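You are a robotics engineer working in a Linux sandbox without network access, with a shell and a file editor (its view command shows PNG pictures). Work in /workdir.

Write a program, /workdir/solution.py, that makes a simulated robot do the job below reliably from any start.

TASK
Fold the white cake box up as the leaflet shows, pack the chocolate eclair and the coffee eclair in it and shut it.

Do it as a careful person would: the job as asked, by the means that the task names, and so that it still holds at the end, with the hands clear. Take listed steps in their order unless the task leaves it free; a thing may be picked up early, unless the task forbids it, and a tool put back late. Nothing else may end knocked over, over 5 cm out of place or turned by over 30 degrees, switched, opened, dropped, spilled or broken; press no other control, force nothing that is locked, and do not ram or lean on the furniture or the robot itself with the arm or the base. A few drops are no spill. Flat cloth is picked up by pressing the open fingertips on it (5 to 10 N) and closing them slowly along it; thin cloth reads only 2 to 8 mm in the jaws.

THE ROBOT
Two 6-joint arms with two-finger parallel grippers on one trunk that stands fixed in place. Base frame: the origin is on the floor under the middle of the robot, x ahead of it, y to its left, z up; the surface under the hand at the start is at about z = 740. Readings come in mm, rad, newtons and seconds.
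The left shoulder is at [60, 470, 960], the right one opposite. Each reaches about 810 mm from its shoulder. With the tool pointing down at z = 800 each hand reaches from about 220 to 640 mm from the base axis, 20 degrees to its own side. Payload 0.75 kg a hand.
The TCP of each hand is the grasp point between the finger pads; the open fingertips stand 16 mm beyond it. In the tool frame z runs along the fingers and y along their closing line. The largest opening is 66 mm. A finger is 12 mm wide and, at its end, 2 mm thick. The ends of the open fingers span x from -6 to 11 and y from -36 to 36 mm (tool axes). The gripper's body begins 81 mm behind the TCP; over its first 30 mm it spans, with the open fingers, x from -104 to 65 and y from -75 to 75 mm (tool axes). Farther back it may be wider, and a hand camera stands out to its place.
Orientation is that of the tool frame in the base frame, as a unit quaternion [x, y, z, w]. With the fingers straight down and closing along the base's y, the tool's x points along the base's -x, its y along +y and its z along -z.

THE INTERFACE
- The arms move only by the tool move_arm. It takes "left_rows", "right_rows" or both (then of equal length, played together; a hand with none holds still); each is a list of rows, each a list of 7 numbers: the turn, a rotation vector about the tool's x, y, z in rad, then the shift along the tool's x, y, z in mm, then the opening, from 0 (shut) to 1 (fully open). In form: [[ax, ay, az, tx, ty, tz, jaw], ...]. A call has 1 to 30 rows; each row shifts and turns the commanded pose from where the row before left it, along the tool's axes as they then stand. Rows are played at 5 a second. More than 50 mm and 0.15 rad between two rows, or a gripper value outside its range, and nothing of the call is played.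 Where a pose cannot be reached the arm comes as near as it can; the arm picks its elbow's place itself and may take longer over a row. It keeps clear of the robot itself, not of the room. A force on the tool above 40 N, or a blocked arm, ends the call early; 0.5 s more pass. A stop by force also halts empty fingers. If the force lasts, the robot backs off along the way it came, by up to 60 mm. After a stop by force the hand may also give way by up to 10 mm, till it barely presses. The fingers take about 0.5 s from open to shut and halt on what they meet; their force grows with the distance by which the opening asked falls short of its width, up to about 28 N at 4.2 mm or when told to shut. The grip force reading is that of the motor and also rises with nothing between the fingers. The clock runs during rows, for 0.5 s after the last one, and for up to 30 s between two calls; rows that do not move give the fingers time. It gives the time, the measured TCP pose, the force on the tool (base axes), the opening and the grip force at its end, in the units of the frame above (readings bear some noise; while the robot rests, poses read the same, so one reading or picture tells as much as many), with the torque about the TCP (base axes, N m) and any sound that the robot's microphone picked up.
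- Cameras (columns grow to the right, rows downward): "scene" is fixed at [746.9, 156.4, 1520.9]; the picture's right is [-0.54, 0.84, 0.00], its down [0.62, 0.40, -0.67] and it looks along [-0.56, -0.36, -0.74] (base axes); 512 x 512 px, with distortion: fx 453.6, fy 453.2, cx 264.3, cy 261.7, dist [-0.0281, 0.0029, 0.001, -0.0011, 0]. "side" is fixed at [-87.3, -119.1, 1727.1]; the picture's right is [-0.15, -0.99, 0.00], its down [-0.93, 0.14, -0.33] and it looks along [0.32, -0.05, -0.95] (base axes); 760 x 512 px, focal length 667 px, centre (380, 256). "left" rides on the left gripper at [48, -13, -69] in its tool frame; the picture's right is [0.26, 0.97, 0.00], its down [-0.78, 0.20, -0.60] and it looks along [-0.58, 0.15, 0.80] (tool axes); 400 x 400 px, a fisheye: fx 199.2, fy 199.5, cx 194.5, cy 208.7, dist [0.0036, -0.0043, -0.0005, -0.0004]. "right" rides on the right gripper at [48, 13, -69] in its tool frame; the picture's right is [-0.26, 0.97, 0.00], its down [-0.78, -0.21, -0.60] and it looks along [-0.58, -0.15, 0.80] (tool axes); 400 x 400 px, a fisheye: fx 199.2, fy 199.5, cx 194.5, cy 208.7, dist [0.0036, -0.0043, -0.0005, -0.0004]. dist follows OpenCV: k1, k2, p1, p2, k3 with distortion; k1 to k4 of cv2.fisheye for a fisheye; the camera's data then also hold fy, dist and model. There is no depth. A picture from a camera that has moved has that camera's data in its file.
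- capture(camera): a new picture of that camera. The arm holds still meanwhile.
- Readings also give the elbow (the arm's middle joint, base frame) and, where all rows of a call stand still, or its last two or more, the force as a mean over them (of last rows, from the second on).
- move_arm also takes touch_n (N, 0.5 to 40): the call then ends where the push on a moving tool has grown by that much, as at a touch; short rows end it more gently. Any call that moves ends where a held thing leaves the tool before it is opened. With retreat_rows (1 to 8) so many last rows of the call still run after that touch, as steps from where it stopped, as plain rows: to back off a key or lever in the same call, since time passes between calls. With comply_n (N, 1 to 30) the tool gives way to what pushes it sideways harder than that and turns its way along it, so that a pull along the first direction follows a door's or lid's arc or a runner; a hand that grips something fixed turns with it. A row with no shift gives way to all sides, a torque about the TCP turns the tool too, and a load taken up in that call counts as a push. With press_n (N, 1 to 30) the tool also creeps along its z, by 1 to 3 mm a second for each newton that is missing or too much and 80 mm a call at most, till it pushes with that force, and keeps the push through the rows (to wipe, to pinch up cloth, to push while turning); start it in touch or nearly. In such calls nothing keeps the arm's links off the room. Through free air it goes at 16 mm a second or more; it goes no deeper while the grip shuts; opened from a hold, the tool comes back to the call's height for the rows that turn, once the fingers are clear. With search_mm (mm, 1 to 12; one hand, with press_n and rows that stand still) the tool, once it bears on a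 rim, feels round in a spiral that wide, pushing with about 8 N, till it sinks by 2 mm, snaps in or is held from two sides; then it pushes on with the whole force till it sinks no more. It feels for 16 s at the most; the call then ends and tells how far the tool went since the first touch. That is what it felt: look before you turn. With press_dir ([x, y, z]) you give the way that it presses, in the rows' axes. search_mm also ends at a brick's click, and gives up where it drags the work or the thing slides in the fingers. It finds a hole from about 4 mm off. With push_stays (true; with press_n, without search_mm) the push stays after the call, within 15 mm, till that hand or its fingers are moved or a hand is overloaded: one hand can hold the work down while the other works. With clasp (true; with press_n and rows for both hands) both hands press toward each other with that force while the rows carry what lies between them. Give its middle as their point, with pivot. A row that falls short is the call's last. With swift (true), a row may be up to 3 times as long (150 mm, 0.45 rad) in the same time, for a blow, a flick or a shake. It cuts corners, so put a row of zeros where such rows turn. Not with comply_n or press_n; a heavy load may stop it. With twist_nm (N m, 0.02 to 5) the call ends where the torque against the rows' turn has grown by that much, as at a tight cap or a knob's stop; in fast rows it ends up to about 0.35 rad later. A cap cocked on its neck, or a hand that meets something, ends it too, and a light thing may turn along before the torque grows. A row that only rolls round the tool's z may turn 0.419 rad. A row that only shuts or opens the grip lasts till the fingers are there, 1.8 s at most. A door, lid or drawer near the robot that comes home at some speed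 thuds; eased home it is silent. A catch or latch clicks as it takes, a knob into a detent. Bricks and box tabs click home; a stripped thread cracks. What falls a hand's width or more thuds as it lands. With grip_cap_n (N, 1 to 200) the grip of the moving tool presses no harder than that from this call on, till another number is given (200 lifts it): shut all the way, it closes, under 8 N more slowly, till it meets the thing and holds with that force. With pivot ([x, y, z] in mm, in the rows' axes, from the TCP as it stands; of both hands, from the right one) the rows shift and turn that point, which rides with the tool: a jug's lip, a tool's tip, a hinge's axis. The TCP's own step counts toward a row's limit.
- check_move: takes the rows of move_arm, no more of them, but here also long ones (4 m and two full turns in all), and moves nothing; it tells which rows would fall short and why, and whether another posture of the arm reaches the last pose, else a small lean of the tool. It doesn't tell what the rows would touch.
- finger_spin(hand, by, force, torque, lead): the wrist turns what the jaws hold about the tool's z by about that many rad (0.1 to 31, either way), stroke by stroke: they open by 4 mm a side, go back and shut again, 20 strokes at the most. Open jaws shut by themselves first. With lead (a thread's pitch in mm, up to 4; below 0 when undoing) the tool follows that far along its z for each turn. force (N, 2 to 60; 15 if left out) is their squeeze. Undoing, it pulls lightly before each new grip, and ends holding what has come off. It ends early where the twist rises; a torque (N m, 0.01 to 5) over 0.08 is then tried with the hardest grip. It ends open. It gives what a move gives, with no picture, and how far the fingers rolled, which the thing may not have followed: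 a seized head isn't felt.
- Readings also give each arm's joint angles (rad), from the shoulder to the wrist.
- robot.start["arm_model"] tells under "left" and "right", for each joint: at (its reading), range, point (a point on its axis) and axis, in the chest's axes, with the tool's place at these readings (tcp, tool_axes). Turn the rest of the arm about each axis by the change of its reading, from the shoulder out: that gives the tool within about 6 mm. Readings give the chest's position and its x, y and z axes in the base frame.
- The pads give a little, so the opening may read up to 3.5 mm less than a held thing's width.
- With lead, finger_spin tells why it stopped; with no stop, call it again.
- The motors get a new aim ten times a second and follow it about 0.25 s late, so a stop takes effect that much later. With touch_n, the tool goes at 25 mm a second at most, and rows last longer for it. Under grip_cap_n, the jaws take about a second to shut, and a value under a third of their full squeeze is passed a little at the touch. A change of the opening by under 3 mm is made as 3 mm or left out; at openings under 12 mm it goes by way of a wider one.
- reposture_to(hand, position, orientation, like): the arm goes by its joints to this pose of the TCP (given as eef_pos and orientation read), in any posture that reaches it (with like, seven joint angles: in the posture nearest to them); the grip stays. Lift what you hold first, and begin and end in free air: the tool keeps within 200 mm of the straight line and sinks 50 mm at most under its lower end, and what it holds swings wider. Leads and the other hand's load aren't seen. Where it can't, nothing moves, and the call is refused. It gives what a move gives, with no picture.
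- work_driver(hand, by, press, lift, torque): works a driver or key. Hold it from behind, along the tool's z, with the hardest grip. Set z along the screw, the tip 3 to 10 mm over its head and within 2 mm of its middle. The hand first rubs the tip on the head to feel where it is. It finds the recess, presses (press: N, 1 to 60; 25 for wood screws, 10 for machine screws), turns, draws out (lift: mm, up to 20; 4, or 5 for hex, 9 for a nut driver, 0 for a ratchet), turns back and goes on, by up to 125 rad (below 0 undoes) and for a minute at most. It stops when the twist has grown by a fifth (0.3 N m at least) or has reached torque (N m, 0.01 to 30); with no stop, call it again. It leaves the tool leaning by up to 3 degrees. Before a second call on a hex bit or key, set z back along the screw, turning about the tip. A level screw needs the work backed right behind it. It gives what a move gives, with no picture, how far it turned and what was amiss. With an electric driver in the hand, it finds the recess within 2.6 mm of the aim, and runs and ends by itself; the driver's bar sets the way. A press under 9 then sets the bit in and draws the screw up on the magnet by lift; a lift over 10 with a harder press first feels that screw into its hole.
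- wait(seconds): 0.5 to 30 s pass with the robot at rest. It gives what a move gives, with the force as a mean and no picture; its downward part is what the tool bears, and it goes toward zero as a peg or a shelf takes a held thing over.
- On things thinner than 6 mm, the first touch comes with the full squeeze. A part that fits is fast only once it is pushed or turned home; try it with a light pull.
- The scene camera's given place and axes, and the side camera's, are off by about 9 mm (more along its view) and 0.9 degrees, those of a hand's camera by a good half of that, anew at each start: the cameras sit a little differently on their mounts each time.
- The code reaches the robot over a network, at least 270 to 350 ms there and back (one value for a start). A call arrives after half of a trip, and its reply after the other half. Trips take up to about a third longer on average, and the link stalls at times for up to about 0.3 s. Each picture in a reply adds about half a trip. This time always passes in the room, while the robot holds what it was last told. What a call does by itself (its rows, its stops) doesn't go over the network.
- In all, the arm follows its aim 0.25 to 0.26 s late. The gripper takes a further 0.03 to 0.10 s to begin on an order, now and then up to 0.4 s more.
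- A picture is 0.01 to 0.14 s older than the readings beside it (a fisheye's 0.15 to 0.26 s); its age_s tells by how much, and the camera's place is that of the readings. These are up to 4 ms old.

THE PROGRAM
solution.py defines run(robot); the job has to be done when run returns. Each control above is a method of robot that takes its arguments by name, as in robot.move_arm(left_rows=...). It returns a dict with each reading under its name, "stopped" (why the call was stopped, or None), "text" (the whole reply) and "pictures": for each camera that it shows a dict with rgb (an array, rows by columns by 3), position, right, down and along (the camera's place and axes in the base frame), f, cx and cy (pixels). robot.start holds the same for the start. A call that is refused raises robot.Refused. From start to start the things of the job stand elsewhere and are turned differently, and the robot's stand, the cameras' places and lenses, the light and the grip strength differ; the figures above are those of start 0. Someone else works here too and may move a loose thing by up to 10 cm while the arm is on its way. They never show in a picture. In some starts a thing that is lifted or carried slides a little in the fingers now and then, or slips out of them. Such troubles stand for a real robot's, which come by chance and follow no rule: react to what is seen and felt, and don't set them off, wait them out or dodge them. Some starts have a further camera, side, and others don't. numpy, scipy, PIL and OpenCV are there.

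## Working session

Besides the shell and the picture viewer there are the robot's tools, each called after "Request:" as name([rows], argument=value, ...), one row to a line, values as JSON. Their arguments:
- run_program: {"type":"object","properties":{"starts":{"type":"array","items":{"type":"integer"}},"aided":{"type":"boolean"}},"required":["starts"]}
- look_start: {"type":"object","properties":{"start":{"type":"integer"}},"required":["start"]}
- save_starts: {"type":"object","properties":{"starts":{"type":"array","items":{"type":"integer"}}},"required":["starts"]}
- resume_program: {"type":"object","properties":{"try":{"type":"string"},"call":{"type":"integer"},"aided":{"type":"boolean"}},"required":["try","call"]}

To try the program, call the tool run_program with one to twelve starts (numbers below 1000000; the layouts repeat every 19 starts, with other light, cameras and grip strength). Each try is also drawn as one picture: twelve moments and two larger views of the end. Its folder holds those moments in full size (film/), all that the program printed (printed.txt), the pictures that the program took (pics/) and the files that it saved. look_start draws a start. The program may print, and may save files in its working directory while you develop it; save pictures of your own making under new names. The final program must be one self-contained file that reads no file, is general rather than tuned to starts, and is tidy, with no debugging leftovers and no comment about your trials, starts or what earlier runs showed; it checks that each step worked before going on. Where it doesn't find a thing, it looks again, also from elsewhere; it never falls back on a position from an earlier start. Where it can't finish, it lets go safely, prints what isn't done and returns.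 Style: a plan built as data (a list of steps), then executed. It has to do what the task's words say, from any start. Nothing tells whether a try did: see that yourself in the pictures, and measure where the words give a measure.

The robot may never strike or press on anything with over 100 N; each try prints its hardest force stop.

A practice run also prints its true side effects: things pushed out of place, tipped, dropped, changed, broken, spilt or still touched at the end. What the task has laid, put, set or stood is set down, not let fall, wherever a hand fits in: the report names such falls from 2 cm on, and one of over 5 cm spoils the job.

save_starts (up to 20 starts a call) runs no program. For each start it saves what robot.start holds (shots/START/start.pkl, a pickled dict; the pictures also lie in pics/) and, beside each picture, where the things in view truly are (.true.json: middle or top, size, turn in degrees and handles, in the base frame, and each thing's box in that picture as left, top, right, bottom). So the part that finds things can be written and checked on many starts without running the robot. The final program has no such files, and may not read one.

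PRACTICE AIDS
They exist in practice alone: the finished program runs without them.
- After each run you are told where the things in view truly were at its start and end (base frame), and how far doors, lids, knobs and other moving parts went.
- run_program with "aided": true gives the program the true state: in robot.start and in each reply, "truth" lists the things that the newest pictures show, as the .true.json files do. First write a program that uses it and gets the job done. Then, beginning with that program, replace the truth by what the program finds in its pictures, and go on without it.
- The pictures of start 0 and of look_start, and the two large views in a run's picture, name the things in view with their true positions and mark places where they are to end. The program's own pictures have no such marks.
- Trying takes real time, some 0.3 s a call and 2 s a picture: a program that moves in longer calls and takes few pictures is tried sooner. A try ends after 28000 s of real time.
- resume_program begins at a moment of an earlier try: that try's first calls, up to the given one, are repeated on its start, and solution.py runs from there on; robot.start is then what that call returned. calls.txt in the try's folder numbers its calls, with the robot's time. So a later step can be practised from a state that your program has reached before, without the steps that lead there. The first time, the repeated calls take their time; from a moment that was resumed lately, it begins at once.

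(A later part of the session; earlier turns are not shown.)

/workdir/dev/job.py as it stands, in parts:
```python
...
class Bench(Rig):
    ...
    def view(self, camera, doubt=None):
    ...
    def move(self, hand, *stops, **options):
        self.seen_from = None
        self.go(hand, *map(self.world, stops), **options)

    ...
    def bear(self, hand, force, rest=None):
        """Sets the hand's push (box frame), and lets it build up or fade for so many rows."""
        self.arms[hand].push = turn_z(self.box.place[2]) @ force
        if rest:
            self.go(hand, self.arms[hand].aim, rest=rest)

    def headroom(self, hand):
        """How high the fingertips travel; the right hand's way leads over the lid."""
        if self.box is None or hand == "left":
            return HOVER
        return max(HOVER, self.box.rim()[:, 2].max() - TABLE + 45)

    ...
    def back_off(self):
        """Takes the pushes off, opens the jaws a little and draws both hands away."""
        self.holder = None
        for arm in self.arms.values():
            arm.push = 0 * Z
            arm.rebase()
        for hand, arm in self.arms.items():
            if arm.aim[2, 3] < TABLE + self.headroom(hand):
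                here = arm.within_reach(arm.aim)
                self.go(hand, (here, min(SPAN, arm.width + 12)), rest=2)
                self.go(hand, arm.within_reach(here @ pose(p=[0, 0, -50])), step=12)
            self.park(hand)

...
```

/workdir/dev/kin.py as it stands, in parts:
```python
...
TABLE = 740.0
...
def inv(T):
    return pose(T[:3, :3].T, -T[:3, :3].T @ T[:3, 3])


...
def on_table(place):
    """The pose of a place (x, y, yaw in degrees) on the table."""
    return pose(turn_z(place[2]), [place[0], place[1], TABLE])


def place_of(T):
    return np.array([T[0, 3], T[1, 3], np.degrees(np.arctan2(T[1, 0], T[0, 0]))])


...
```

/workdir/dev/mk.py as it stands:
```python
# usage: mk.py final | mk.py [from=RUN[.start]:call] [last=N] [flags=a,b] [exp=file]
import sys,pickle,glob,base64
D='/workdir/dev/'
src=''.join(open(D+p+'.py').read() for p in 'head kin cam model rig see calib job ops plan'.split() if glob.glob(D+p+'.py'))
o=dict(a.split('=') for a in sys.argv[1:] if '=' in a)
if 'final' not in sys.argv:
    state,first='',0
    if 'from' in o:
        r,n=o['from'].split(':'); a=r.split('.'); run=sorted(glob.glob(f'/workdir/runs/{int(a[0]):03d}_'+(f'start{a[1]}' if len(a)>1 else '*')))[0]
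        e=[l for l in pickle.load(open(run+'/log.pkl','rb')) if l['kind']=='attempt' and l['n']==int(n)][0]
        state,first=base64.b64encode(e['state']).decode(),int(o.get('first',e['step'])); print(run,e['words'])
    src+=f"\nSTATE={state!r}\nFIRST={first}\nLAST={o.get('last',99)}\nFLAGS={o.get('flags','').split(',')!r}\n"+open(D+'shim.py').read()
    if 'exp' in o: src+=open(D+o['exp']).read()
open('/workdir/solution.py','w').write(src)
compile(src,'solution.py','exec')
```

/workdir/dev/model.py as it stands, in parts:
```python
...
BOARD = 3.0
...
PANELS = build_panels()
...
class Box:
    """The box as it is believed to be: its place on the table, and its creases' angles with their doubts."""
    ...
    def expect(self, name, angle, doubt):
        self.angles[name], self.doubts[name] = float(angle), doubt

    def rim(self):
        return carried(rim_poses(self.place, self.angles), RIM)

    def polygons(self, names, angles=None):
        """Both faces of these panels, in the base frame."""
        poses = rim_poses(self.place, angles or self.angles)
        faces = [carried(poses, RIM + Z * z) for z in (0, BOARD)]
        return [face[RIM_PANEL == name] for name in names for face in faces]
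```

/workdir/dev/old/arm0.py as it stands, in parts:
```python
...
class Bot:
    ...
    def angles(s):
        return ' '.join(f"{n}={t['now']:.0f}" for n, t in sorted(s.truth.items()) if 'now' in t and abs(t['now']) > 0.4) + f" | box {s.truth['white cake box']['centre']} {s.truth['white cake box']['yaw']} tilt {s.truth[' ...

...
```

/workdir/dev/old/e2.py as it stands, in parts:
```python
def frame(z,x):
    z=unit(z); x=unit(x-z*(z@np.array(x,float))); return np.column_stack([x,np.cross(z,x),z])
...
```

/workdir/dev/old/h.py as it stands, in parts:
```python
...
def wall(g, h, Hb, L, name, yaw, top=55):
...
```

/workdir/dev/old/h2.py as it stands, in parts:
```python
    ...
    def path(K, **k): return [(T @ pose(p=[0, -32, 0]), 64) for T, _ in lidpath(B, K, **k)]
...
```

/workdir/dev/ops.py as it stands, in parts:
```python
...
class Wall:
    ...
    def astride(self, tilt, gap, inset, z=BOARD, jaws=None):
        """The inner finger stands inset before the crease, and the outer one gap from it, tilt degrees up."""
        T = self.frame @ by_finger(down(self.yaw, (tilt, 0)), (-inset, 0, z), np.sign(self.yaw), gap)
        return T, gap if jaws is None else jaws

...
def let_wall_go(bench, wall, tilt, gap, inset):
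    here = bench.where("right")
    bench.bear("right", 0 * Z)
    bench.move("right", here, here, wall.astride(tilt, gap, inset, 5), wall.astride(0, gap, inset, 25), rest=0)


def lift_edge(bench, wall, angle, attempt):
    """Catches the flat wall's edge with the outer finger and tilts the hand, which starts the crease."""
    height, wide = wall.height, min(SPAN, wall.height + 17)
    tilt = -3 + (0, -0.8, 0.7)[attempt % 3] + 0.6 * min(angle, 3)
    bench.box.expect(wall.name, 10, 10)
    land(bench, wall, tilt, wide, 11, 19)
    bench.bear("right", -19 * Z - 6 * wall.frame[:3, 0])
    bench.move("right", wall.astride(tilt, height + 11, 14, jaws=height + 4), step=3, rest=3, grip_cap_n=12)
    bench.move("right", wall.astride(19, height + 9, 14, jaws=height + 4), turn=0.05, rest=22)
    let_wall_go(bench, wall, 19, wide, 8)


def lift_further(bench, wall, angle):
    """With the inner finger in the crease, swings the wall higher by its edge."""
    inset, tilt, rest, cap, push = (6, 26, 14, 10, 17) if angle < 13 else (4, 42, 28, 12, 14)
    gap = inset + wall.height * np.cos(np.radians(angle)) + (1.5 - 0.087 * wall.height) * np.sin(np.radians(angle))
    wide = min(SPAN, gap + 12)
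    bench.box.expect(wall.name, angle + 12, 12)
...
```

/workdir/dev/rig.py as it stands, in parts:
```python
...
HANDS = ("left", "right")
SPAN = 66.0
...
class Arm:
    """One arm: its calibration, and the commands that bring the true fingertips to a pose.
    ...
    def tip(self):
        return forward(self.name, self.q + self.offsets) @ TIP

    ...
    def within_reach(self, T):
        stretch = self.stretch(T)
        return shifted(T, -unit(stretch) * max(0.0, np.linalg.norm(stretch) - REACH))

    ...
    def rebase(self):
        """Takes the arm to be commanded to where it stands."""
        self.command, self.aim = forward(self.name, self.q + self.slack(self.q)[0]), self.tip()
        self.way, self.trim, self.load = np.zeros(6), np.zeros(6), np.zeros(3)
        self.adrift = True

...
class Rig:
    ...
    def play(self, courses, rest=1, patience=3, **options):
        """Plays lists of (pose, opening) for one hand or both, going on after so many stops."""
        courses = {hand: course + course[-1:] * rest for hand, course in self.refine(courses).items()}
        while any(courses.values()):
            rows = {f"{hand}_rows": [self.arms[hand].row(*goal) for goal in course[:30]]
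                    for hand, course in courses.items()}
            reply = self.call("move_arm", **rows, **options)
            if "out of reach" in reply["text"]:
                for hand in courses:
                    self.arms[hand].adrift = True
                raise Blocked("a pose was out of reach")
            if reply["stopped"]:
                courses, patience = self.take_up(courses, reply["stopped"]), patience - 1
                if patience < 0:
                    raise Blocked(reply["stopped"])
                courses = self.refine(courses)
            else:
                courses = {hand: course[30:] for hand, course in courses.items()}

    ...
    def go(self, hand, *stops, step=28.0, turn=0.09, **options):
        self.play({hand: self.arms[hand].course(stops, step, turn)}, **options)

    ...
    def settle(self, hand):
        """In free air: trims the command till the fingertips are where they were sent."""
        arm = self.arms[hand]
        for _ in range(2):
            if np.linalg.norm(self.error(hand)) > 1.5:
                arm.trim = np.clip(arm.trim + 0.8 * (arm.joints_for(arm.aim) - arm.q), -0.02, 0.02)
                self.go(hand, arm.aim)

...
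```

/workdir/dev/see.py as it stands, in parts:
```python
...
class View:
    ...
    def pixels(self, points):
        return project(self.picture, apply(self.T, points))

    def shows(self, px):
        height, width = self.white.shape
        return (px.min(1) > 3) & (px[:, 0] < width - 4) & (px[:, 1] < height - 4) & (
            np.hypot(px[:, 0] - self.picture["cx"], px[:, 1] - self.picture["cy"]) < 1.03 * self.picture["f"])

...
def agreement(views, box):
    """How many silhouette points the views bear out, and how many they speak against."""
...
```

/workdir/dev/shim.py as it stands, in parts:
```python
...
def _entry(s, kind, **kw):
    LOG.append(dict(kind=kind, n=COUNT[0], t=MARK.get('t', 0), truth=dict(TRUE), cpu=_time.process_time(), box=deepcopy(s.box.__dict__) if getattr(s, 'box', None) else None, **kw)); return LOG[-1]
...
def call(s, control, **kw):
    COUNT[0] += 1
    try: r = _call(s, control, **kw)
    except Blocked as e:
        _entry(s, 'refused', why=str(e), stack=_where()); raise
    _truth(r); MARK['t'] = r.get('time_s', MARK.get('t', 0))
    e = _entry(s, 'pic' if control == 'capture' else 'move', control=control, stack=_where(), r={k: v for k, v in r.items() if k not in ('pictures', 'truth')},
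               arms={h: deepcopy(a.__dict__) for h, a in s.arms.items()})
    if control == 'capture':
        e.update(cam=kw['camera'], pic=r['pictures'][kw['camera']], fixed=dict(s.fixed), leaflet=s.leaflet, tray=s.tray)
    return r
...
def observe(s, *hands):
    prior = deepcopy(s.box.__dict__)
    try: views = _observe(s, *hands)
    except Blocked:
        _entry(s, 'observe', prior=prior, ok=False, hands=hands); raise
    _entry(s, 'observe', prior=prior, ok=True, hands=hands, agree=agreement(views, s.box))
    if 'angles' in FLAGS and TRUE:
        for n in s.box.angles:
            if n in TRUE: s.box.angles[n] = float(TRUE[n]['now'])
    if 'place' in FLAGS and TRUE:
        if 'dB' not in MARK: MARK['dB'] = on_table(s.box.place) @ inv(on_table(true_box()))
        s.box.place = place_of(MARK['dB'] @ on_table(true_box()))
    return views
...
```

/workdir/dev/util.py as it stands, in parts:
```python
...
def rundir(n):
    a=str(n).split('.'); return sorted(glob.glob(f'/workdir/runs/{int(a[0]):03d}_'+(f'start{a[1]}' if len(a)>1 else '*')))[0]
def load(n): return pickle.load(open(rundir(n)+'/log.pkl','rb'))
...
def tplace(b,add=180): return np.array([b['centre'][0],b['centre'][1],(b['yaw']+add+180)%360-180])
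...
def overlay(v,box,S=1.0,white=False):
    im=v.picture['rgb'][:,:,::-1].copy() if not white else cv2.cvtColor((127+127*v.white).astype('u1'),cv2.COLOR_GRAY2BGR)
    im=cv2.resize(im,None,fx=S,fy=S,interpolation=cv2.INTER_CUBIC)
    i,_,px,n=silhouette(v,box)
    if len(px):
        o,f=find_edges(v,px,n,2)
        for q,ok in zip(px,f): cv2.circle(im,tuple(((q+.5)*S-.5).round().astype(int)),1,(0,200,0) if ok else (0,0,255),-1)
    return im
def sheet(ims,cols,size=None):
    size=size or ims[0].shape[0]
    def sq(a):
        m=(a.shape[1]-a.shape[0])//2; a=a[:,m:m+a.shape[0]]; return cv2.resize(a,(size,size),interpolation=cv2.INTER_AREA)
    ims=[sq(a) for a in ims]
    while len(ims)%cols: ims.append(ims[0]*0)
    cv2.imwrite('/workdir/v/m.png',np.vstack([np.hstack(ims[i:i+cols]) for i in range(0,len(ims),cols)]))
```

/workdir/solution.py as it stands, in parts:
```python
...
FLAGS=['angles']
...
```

```bash
cd /workdir/dev && python lg.py 68.0 130 345 | grep -E "OBS|attempt|drag|carry" | cut -c1-150; python - <<'EOF'
exec(open('/workdir/dev/util.py').read())
for r in ('68.0','68.2'):
    L=load(r); print(L[-1]['cpu'],L[-1]['t'],sum(e['kind']=='pic' for e in L))
EOF
ls -la --time-style=full-iso ../runs/068_start0 ../runs/068_start2 | head -30
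```

```text
135 OBS ('right',) (392, 0)  1,-2,0 fs:48/44
136 attempt stand the far side wall up 
148 OBS ('right',) (343, 92)  2,-2,0 fs:88/84
149 carry:1098 r 85,-3,70 e1,-1,-0 w30 F2,1,4    
150 carry:1099 r 84,-1,29 e0,0,1 w30 F2,-0,5    
151 carry:1101 r 83,-2,28 e-0,0,-0 w2 F0,-0,7 fs=89 317,-304,2  
152 carry:1102 r 84,-2,28 e-0,-0,-0 w2 F-10,-9,2  373,-187,-3  
153 carry:1105 r 84,-2,27 e-1,-1,-1 w30 F-8,-8,2 fs=84   
158 OBS ('right',) (335, 75)  2,-1,0 
159 attempt stand the near side wall up 
163 OBS ('right',) (384, 87)  2,-1,0 
176 OBS ('right',) (238, 171)  -5,-2,2 ns:26/10
180 OBS ('right',) (330, 69)  1,-2,-0 fs:87/84
181 carry:1098 r 82,-0,71 e-1,2,1 w30 F2,1,5    
182 carry:1099 r 82,1,29 e-1,3,1 w30 F-1,0,5    
184 carry:1101 r 84,-4,27 e-0,-1,-1 w2 F0,1,4 fs=89 375,-186,-2  
185 carry:1102 r 84,-4,28 e1,-1,-0 w2 F12,10,-6  374,-186,-3  
186 carry:1105 r 83,-4,27 e-0,-1,-1 w30 F12,9,-6 fs=84   
191 OBS ('right',) (338, 81)  1,-1,-0 
192 attempt stand the near side wall up 
196 OBS ('right',) (370, 84)  2,-2,-0 
208 OBS ('right',) (238, 163)  -4,-1,1 ns:31/16
212 OBS ('right',) (324, 66)  2,-2,-0 fs:87/84
213 carry:1098 r 84,-0,73 e-0,2,3 w30 F2,2,4    
214 carry:1099 r 84,-1,29 e0,1,1 w30 F3,3,4    
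217 carry:1101 r 84,-2,27 e-1,-0,-1 w2 F-0,1,4 fs=89   
218 carry:1102 r 84,-2,27 e0,-1,-1 w2 F13,10,-6  374,-187,-3  
219 carry:1105 r 84,-2,28 e0,-0,-0 w30 F8,5,-5 fs=84   
224 OBS ('right',) (339, 74)  1,-2,-0 
225 attempt stand the near side wall up 
229 OBS ('right',) (369, 84)  2,-1,-0 
242 OBS ('right',) (298, 100)  -2,-3,1 ns:39/32
243 attempt stand the near side wall up 
256 OBS ('right',) (275, 110)  -6,-1,1 ns:52/40
260 OBS ('right',) (302, 62)  1,-1,-1 fs:87/84 ns:43/40
261 carry:1098 r 84,-1,71 e1,2,1 w31 F1,2,4    
262 carry:1099 r 85,-1,30 e1,1,2 w31 F2,2,5    
265 carry:1101 r 84,-3,25 e-1,-1,-3 w2 F-0,1,4 fs=89 374,-186,-4  
266 carry:1102 r 84,-3,25 e1,-2,-3 w2 F12,11,-5    
269 carry:1105 r 84,-3,26 e-1,-2,-2 w30 F9,6,-8 fs=84   
274 OBS ('right',) (313, 80)  1,-1,-0 ns:43/39
275 attempt stand the near side wall up 
279 OBS ('right',) (345, 85)  2,-1,-0 ns:43/39
291 OBS ('right',) (287, 141)  -8,-1,2 ns:101/84
297 OBS ('left',) (346, 157)  -8,1,2 ns:96/84
300 attempt fold the far back ear in 
304 OBS ('right',) None FAILED -9,3,2 
318 OBS ('left', 'right') (507, 155)  0,1,-1 fs:88/83 ns:88/84
323 OBS ('left',) (395, 147)  1,1,-1 fs:87/83 ns:88/84
326 attempt fold the far back ear in 
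330 OBS ('right',) None FAILED 0,3,-1 
342 OBS ('left', 'right') (484, 159)  -1,-0,0 fs:87/83 ns:88/84
34.010727139 690.3 130
34.867933407 1056.6 139
../runs/068_start0:
total 102060
drwxr-xr-x  4 agent agent      4096 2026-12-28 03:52:09.035953299 +0000 .
drwxr-xr-x 72 agent agent      4096 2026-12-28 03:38:41.391989569 +0000 ..
-rw-r--r--  1 agent agent      7582 1970-01-01 00:00:00.000000000 +0000 calls.txt
drwxr-xr-x  2 agent agent      4096 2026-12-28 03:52:08.987953301 +0000 film
-rw-r--r--  1 agent agent   1174771 1970-01-01 00:00:00.000000000 +0000 film.png
-rw-r--r--  1 agent agent 103202606 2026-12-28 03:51:42.035954511 +0000 log.pkl
drwxr-xr-x  2 agent agent     12288 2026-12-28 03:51:41.175954550 +0000 pics
-rw-r--r--  1 agent agent       612 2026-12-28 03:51:41.687954527 +0000 printed.txt
-rw-r--r--  1 agent agent     87043 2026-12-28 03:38:41.395194572 +0000 solution.py

../runs/068_start2:
total 111488
drwxr-xr-x  4 agent agent      4096 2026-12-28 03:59:15.959934126 +0000 .
drwxr-xr-x 72 agent agent      4096 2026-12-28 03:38:41.391989569 +0000 ..
-rw-r--r--  1 agent agent     10656 1970-01-01 00:00:00.000000000 +0000 calls.txt
drwxr-xr-x  2 agent agent      4096 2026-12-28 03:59:15.903934128 +0000 film
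-rw-r--r--  1 agent agent   1198721 1970-01-01 00:00:00.000000000 +0000 film.png
-rw-r--r--  1 agent agent 112827029 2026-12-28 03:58:35.811935929 +0000 log.pkl
drwxr-xr-x  2 agent agent     12288 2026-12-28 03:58:34.953327283 +0000 pics
-rw-r--r--  1 agent agent       315 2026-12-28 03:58:35.595935939 +0000 printed.txt
-rw-r--r--  1 agent agent     87043 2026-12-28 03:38:38.591450149 +0000 solution.py
```

```bash
cd /workdir/dev && df -h /workdir | tail -1; du -sh ../runs; ls ../runs/068_start0/pics | head -8; sed -n 1,12p ../runs/068_start0/calls.txt
cat >> util.py <<'EOF'
_D={}
def load(n):
    d=rundir(n); L=pickle.load(open(d+'/log.pkl','rb')); files=sorted(f for f in glob.glob(d+'/pics/*.png') if not os.path.basename(f).startswith('000_'))
    P=[e for e in L if e['kind']=='pic']
    for e,f in zip(P,files[-len(P):] if P else []): e['file']=f
    return L
def picture(e):
    p=dict(e['pic'])
    if 'rgb' not in p: p['rgb']=cv2.imread(e['file'])[:,:,::-1].copy()
    return p
def mkview(e,doubt=None):
    class B(Bench):
        def __init__(s): pass
        def call(s,c,camera): return {'pictures':{camera:picture(e)}}
    b=B(); b.arms={h:Arm(h) for h in HANDS}
    for h in HANDS: b.arms[h].__dict__.update(e['arms'][h])
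    b.fixed,b.leaflet,b.tray=e['fixed'],e['leaflet'],e['tray']
    return b.view(e['cam'],doubt)
def mkbox(d):
    b=Box(np.zeros(3)); b.__dict__.update(deepcopy(d)); return b
def observes(L):
    """(entry, picture entries, true box) for each observe"""
    out=[];dB=None
    for i,e in enumerate(L):
        if e['kind']=='observe':
            k=len(e['hands'])+len(L[i-1].get('fixed',{})); ps=L[i-k:i]; t=None
            if 'box' in e['truth']:
                P=on_table(tplace(e['truth']['box']))
                if dB is None: dB=on_table(e['box']['place'])@inv(P)
                t=Box(place_of(dB@P))
                for n in t.angles: t.angles[n]=float(e['truth'].get(n,{}).get('now',e['box']['angles'][n]))
            out.append((e,ps,t))
    return out
def wire(v,box,im,S,col):
    for p in box.polygons(PANELS)[1::2]:
        cv2.polylines(im,[(((v.pixels(p)+.5)*S-.5)*8).round().astype('i4')],True,col,1,cv2.LINE_AA,3)
def crop(v,box,im,S,size):
    px=v.pixels(box.rim()); px=px[v.shows(px)]; c=(px.min(0)+px.max(0))/2; h=max(px.max(0)-px.min(0))/2+15
    M=np.array([[1,0,-(c[0]-h)*S],[0,1,-(c[1]-h)*S]])*size/(2*h*S); return cv2.warpAffine(im,M,(size,size),flags=cv2.INTER_AREA)
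def show(v,box,size=400,white=False,mode='o'):
    S=2; im=overlay(v,box,S,white) if mode=='o' else cv2.resize(v.picture['rgb'][:,:,::-1].copy(),None,fx=S,fy=S,interpolation=cv2.INTER_CUBIC)
    if mode=='w': wire(v,box,im,S,(255,0,0))
    return crop(v,box,im,S,size)
EOF
python - <<'EOF'
s=open('/workdir/dev/shim.py').read()
s=s.replace("pic=r['pictures'][kw['camera']],","pic={k: v for k, v in r['pictures'][kw['camera']].items() if k != 'rgb'},")
open('/workdir/dev/shim.py','w').write(s)
exec(open('/workdir/dev/util.py').read())
L=load('68.0'); ims=[]
e=[e for e in L if e['kind']=='pic'][77]; print(e['n'],e['cam'],e['file'],np.abs(cv2.imread(e['file'])[:,:,::-1].astype(int)-e['pic']['rgb']).max())
for e,ps,t in observes(L):
    if e['n'] in (208,304):
        for p in ps: ims.append(show(mkview(p),t,420))
sheet(ims,3)
EOF
```

```text
/dev/vda        252G  3.5G   78G   5% /
2.0G	../runs
000_left.json
000_left.png
000_right.json
000_right.png
000_scene.json
000_scene.png
000_side.json
000_side.png
1 0.9 s reposture_to
2 7.2 s move_arm
3 8.2 s reposture_to
4 10.9 s move_arm
5 11.3 s capture
6 11.7 s capture
7 12.3 s capture
8 12.8 s capture
9 18.6 s move_arm
10 19.0 s capture
11 22.4 s move_arm
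12 22.7 s capture
229 side /workdir/runs/068_start0/pics/259_side.png 0
```

View /workdir/v/m.png

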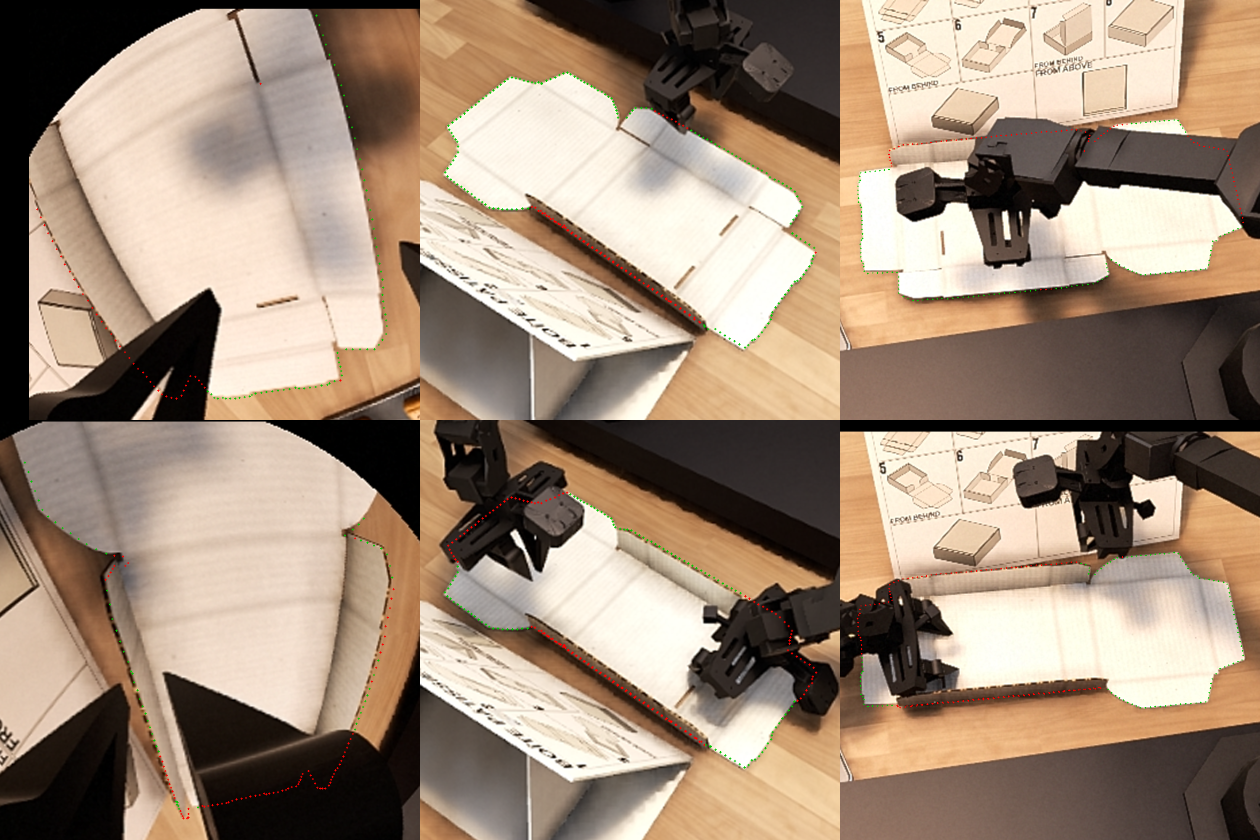

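```bash
cd /workdir/dev && python lg.py 68.2 391 398 | grep -v OBS; python lg.py 68.2 136 146 | grep -v OBS;  python lg.py 68.2 154 161 | grep -v OBS; python lg.py 68.2 169 177 | grep -v OBS; python lg.py 68.0 43 53 | grep -v OBS;  python - <<'EOF'
exec(open('/workdir/dev/util.py').read())
L=load('68.0'); last=None
for e in L:
    t=[v for k,v in e['truth'].items() if 'tray' in k]
    if t and t[0]['centre']!=last: last=t[0]['centre']; print(e['n'],last,e.get('stack',[])[:6],e['box'] and e['box']['place'])
print([e['tray'] for e in L if e['kind']=='pic'][-1])
EOF
```

```text
391 land:1233 r -0,155,2 e0,-1,1 w66 F3,4,4    
392 land:1234 r -1,155,0 e-1,-1,-2 w66 F-4,-6,23    
393 lift_edge:1250 r 0,157,1 e-2,1,-1 w59 F11,19,10  367,-177,5  
394 lift_edge:1251 r 3,154,12 e-2,-2,-1 w58 F9,11,11 top=13 in=12 368,-179,6  
395 let_wall_go:1240 r 3,169,25 e-2,-0,-0 w66 F-11,-14,2 top=0 in=0 368,-182,6  
396 inspect:963 r 4,168,114 e-1,-1,-1 w66 F-0,-1,-8    
397 inspect:963 r 8,153,116 e4,-1,1 w66 F14,17,-2    
137 land:1230 r -101,3,61 e1,1,2 w66 F2,3,5    
138 land:1231 r -102,3,11 e-0,1,1 w66 F2,2,5    
139 land:1233 r -102,3,2 e-0,0,1 w66 F1,1,5    
140 land:1234 r -103,2,1 e-1,-0,-0 w66 F2,1,20    
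141 lift_edge:1250 r -103,1,0 e-8,-0,-1 w54 F-15,-6,29  389,-188,4  
142 lift_edge:1251 r -100,3,11 e-6,2,-1 w53 F-12,-6,19  390,-188,4  
143 let_wall_go:1240 r -106,4,14 e4,3,-11 w65 F2,1,7  394,-187,4  STOP  row 4 (right hand): the force on the tool passed 
144 let_wall_go:1240 r -110,-0,22 e-0,-1,-3 w66 F8,9,-7    
145 inspect:963 r -110,-2,110 e0,-2,-5 w66 F-0,-0,-8    
146 anchor:439 r -109,-3,110 e0,-1,0 w66 F3,3,-0    
154 land:1230 r -102,1,60 e0,-0,2 w66 F1,1,4    
155 land:1231 r -103,0,10 e-1,-1,1 w66 F2,2,4    
156 land:1233 r -104,-0,1 e-1,-2,0 w66 F0,-2,7    
157 land:1234 r -104,-0,1 e-1,-1,0 w66 F2,3,28    
158 lift_edge:1250 r -107,1,1 e-12,-0,-1 w55 F-20,-11,33  393,-187,4  
159 lift_edge:1251 r -104,0,11 e-6,2,-1 w50 F-11,-5,18  398,-186,3  
160 let_wall_go:1240 r -115,-1,25 e-1,1,0 w66 F9,8,-7  403,-185,3  
161 inspect:963 r -115,-4,115 e-1,-2,-0 w66 F0,-1,-8    
169 settle:508 r -102,-1,10 e0,0,-1 w66 F1,3,6    
170 land:1233 r -103,-1,1 e-0,-0,-1 w66 F1,2,4    
171 land:1234 r -103,-1,0 e-1,-1,-2 w65 F-0,-1,23    
172 lift_edge:1250 r -99,-0,0 e-5,-1,-2 w56 F-14,-8,26  401,-185,4  
173 lift_edge:1251 r -97,1,11 e-4,0,-1 w55 F-12,-5,22 ns=25 402,-185,4  
174 let_wall_go:1240 r -100,2,13 e5,1,-12 w61 F-0,-1,-1 ns=9 403,-185,4  STOP  row 4 (right hand): the force on the tool passed 
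175 let_wall_go:1240 r -108,-1,23 e-0,0,-2 w66 F8,9,-6  405,-184,3  
176 inspect:963 r -108,-3,112 e-1,-1,-3 w66 F-2,-2,-8    
177 anchor:439 r -107,-3,112 e1,0,0 w66 F4,2,-2    
43 inspect:963 r 91,-1,114 e-1,-1,-1 w66 F-8,-6,2    
47 land:1230 r 102,-3,58 e-2,-1,-0 w66 F-9,-5,3    
48 land:1231 r 105,-2,10 e0,0,-0 w66 F1,1,4    
49 land:1233 r 105,-2,2 e1,-0,0 w66 F2,1,4    
50 land:1234 r 104,-2,0 e-0,-0,-1 w66 F-2,-0,21    
51 lift_edge:1250 r 105,-2,0 e-2,-2,-1 w55 F12,4,6  293,-274,3  
52 lift_edge:1251 r 101,-3,10 e-5,-3,-3 w52 F6,2,12  291,-275,3  
53 let_wall_go:1240 r 119,-0,25 e-1,-1,-0 w66 F-9,-5,3  288,-275,3  
0 [258.0, 120.0, 745.0] [] None
338 [254.0, 133.0, 745.0] ['play:462', 'travel:522', 'park:1001', 'back_off:1029', 'recover:1779', 'perform:1768'] [ 360.7 -147.9   -2.8]
363 [253.0, 133.0, 745.0] ['play:462', 'travel:522', 'park:1001', 'back_off:1029', 'recover:1779', 'perform:1768'] [ 366.1 -180.2   -2.3]
[263.2 123.8  18.3]
```

```bash
cd /workdir/dev && sed -n 1,200p old/h.py | grep -n -A22 "def pick" | head -60; cat old/e7.py old/e8.py old/e9.py
```

```text
36:def pick(g, h, Hb, L, name, yaw, bias=0, r=0):
37-    off = 11; w = min(66, L + off + 6); t0 = -3 + bias + 0.6 * min(r, 3)
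38-    p = Pinch(g, h, Hb, name, yaw, off); f = p.f; a = p.a
39-    p.land(t0, push=19, gap=w); a.push = -19 * Z - 6 * p.H[:3, 0]
40-    p.off = off + 3; g.go(h, f(t0, L + off, cmd=L + 4), step=3, rest=3, grip_cap_n=12); g.say('bit', h)
41-    g.go(h, f(19, L + off - 2, cmd=L + 4), turn=0.05, rest=22); p.look('held')
42-    a.push = 0 * Z; p.off = 8; p.sure(a.aim, a.aim, f(19, w, 5), f(0, w, 25), rest=1)
43-def carry(g, h, to, at=(81.5, 0), yaw=90):
44-    B = where(g); G = pose(down(yaw), [*at, 28])
45-    g.go(h, (shifted(B @ G, Z * 70), 30)); g.go(h, B @ G, step=14); g.settle(h); g.go(h, (B @ G, 0), rest=4, grip_cap_n=20)
46-    g.go(h, to @ G, step=10, turn=0.04, rest=2); g.settle(h); g.go(h, (to @ G, 30), rest=2); g.go(h, shifted(to @ G, Z * 70)); where(g); g.say('carried', h)
47-def stroke(g, h, Hb, L, name, yaw, r):
48-    edge = L * np.cos(np.radians(r)) + 1.5 * np.sin(np.radians(r))
49-    off, th0, th, hold, cap, push = (6, -0.5, 26, 14, 10, 17) if r < 13 else (4, 0, 42, 28, 12, 14)
50-    w = off + edge - 0.087 * L * np.sin(np.radians(r)); wide = min(66, w + 12)
51-    p = Pinch(g, h, Hb, name, yaw, off); f = p.f; p.land(th0, push=push, gap=wide)
52-    p.go(f(th0, w, cmd=w - 9), rest=5, grip_cap_n=cap); w0 = p.a.width
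53-    p.off = 3
54-    w1 = w0 - 1.5 - (off - p.off)
55-    g.go(h, f(th, w1, cmd=w1 - 9), turn=0.05, rest=hold); p.look(f'r{r:.0f} w{w0:.0f}/{w:.0f}')
56-    p.a.push = 0 * Z; p.sure(p.a.aim, p.a.aim, f(th, wide, 5), f(0, wide, 25), rest=1)
57-def wrench(g, h, Hb, L, name, yaw, r, top=55):
58-    p = Pinch(g, h, Hb, name, yaw, 3); f = p.f; a = p.a; w = L * np.cos(np.radians(r)) + 14
def main(g):
    h = 'right'
    wall(g, h, hinge(81.5, 0, 0), 49, 'far side', 90)
    drag(g, h, flat_pose([400, -200, 0]))
    wall(g, h, hinge(-81.5, 0, 180), 49, 'near side', -90)
def main(g):
    hold(g, 'right', (0, -30), 90, (0, 15)); g.mark('held')
    ear(g, 'left', 'far front ear', 132, (12, -32), gap=25, probe=(48, 90))
    g.mark('ffe')
    ear(g, 'left', 'near front ear', 132, (0, -30), gap=25, probe=(48, 90))
    g.go('left', PARK['left']); unhold(g, 'right'); peek(g, 'end', ['x']); g.mark('front ears')
def main(g):
    B = where(g); h = 'left'; a = g.arms[h]; N = ['front', 'inner']
    r = g.arms['right']
    g.go(h, (B @ pose(down(0, (27, 0)), [-40, 115, 15]), 8), step=2, turn=0.02, rest=4); peek(g, 'upright', N, *HANDS); B = where(g)
    g.go('right', shifted(r.aim, [0, -20, 70]))
    P = lambda v, z: (B @ pose(down(-90, (-18, 20)), [60, v, z]), 0)
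    g.go('right', P(50, 110)); g.go('right', P(80, 68), step=12); g.settle('right'); peek(g, 'above', N, *HANDS)
    print(apply(inv(B), apply(g.mem['dB'], g.truth['top']['centre'])))
    g.go('right', P(80, 55), step=2)
    for f in (8, 16, 24, 30):
        r.push = -f * Z; g.go('right', r.aim, rest=10); peek(g, f'{f}', N, *HANDS)
    g.pic('right'); g.pic('left'); g.pic('scene')
    r.push = 0 * Z; g.go('right', r.aim, r.aim, r.aim, P(70, 90)); peek(g, 'off', N, *HANDS)
    a.push = 0 * Z; g.go(h, (a.aim, 30), rest=10); peek(g, 'open', N, *HANDS)
```

```bash
cd /workdir/dev && cat > ed.py <<'EOF'
def rep(f,a,b,n=1):
    p='/workdir/dev/'+f+'.py'; s=open(p).read()
    assert s.count(a)>=1 and (n==0 or s.count(a)==n),(f,a[:60],s.count(a))
    open(p,'w').write(s.replace(a,b))
def func(f,name,new):
    """replace a top-level def/class (or a method, name with leading spaces)"""
    import re
    p='/workdir/dev/'+f+'.py'; L=open(p).read().split('\n'); ind=len(name)-len(name.lstrip())
    i=[k for k,l in enumerate(L) if re.match(' '*ind+r'(def|class) '+name.strip()+r'\b',l)]; assert len(i)==1,(name,i); i=i[0]
    j=i+1
    while j<len(L) and (not L[j].strip() or len(L[j])-len(L[j].lstrip())>ind): j+=1
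    while not L[j-1].strip(): j-=1
    open(p,'w').write('\n'.join(L[:i]+(new.strip('\n').split('\n') if new else [])+L[j+(0 if new else 2-(ind>0)):]))
EOF
python - <<'EOF'
exec(open('/workdir/dev/ed.py').read())
func('ops','lift_edge','''
def lift_edge(bench, wall, angle, attempt):
    """Slides the outer finger up to the flat wall's edge, squeezes and tilts the hand, which starts the crease."""
    wide = min(SPAN, wall.height + 17)
    inset, jaws = wide - wall.height, wall.height + 4
    tilt = (-2.1, -2.9, -1.3)[attempt % 3] + 0.6 * min(angle, 3)
    top = 36 if wall.name == "inner" else 26
    bench.box.expect(wall.name, 12, 10)
    land(bench, wall, -6, wide, inset - 7, 4, 0.105 * wide)
    bench.move("right", wall.astride(-6, wide, inset + 3, 0.105 * wide), step=2)
    bench.move("right", wall.astride(tilt, wide, inset + 3), turn=0.03, rest=0)
    bench.bear("right", -19 * Z - 4 * wall.frame[:3, 0], rest=3)
    bench.move("right", wall.astride(tilt, wide - 3, inset + 1, jaws=jaws), rest=4, grip_cap_n=12)
    bench.move("right", wall.astride(19, wide - 5, inset, jaws=jaws), turn=0.05, rest=8)
    bench.move("right", wall.astride(top, wide - 7, inset - 1, jaws=jaws - 3), turn=0.04, rest=18)
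    let_wall_go(bench, wall, top, wide, inset - 4)
''')
func('ops','land','''
def land(bench, wall, tilt, gap, inset, push, z=BOARD):
    bench.move("right", wall.astride(tilt, gap, inset, 60), rest=0)
    bench.move("right", wall.astride(tilt, gap, inset, z + 9), step=14)
    bench.settle("right")
    bench.move("right", wall.astride(tilt, gap, inset, z), step=3, rest=0)
    bench.bear("right", -push * Z, rest=3)
''')
rep('rig','''                for hand in courses:
                    self.arms[hand].adrift = True
                raise''','''                for hand in courses:
                    self.arms[hand].rebase()
                raise''')
rep('job','''        for arm in self.arms.values():
            arm.push = 0 * Z
            arm.rebase()
        for hand, arm in self.arms.items():
            if arm.aim[2, 3] < TABLE + self.headroom(hand):
                here = arm.within_reach(arm.aim)
                self.go(hand, (here, min(SPAN, arm.width + 12)), rest=2)
''','''        for hand, arm in self.arms.items():
            arm.push, arm.trim = 0 * Z, np.zeros(6)
            if arm.aim[2, 3] < TABLE + self.headroom(hand) - 5:
                here = arm.within_reach(arm.tip())
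                self.go(hand, (here, min(SPAN, arm.width + 12)), rest=4)
''')
rep('shim','''    except Blocked:
        _entry(s, 'observe', prior=prior, ok=False, hands=hands); raise
    _entry(s, 'observe', prior=prior, ok=True, hands=hands, agree=agreement(views, s.box))''','''    except Blocked:
        _entry(s, 'observe', prior=prior, ok=False, hands=hands); views = None
        if 'place' not in FLAGS: raise
        s.box.doubts = {n: min(d, 3.0) for n, d in s.box.doubts.items()}
    else: _entry(s, 'observe', prior=prior, ok=True, hands=hands, agree=agreement(views, s.box))''')
EOF
python mk.py flags=angles,place
```

```text
(no output)
```

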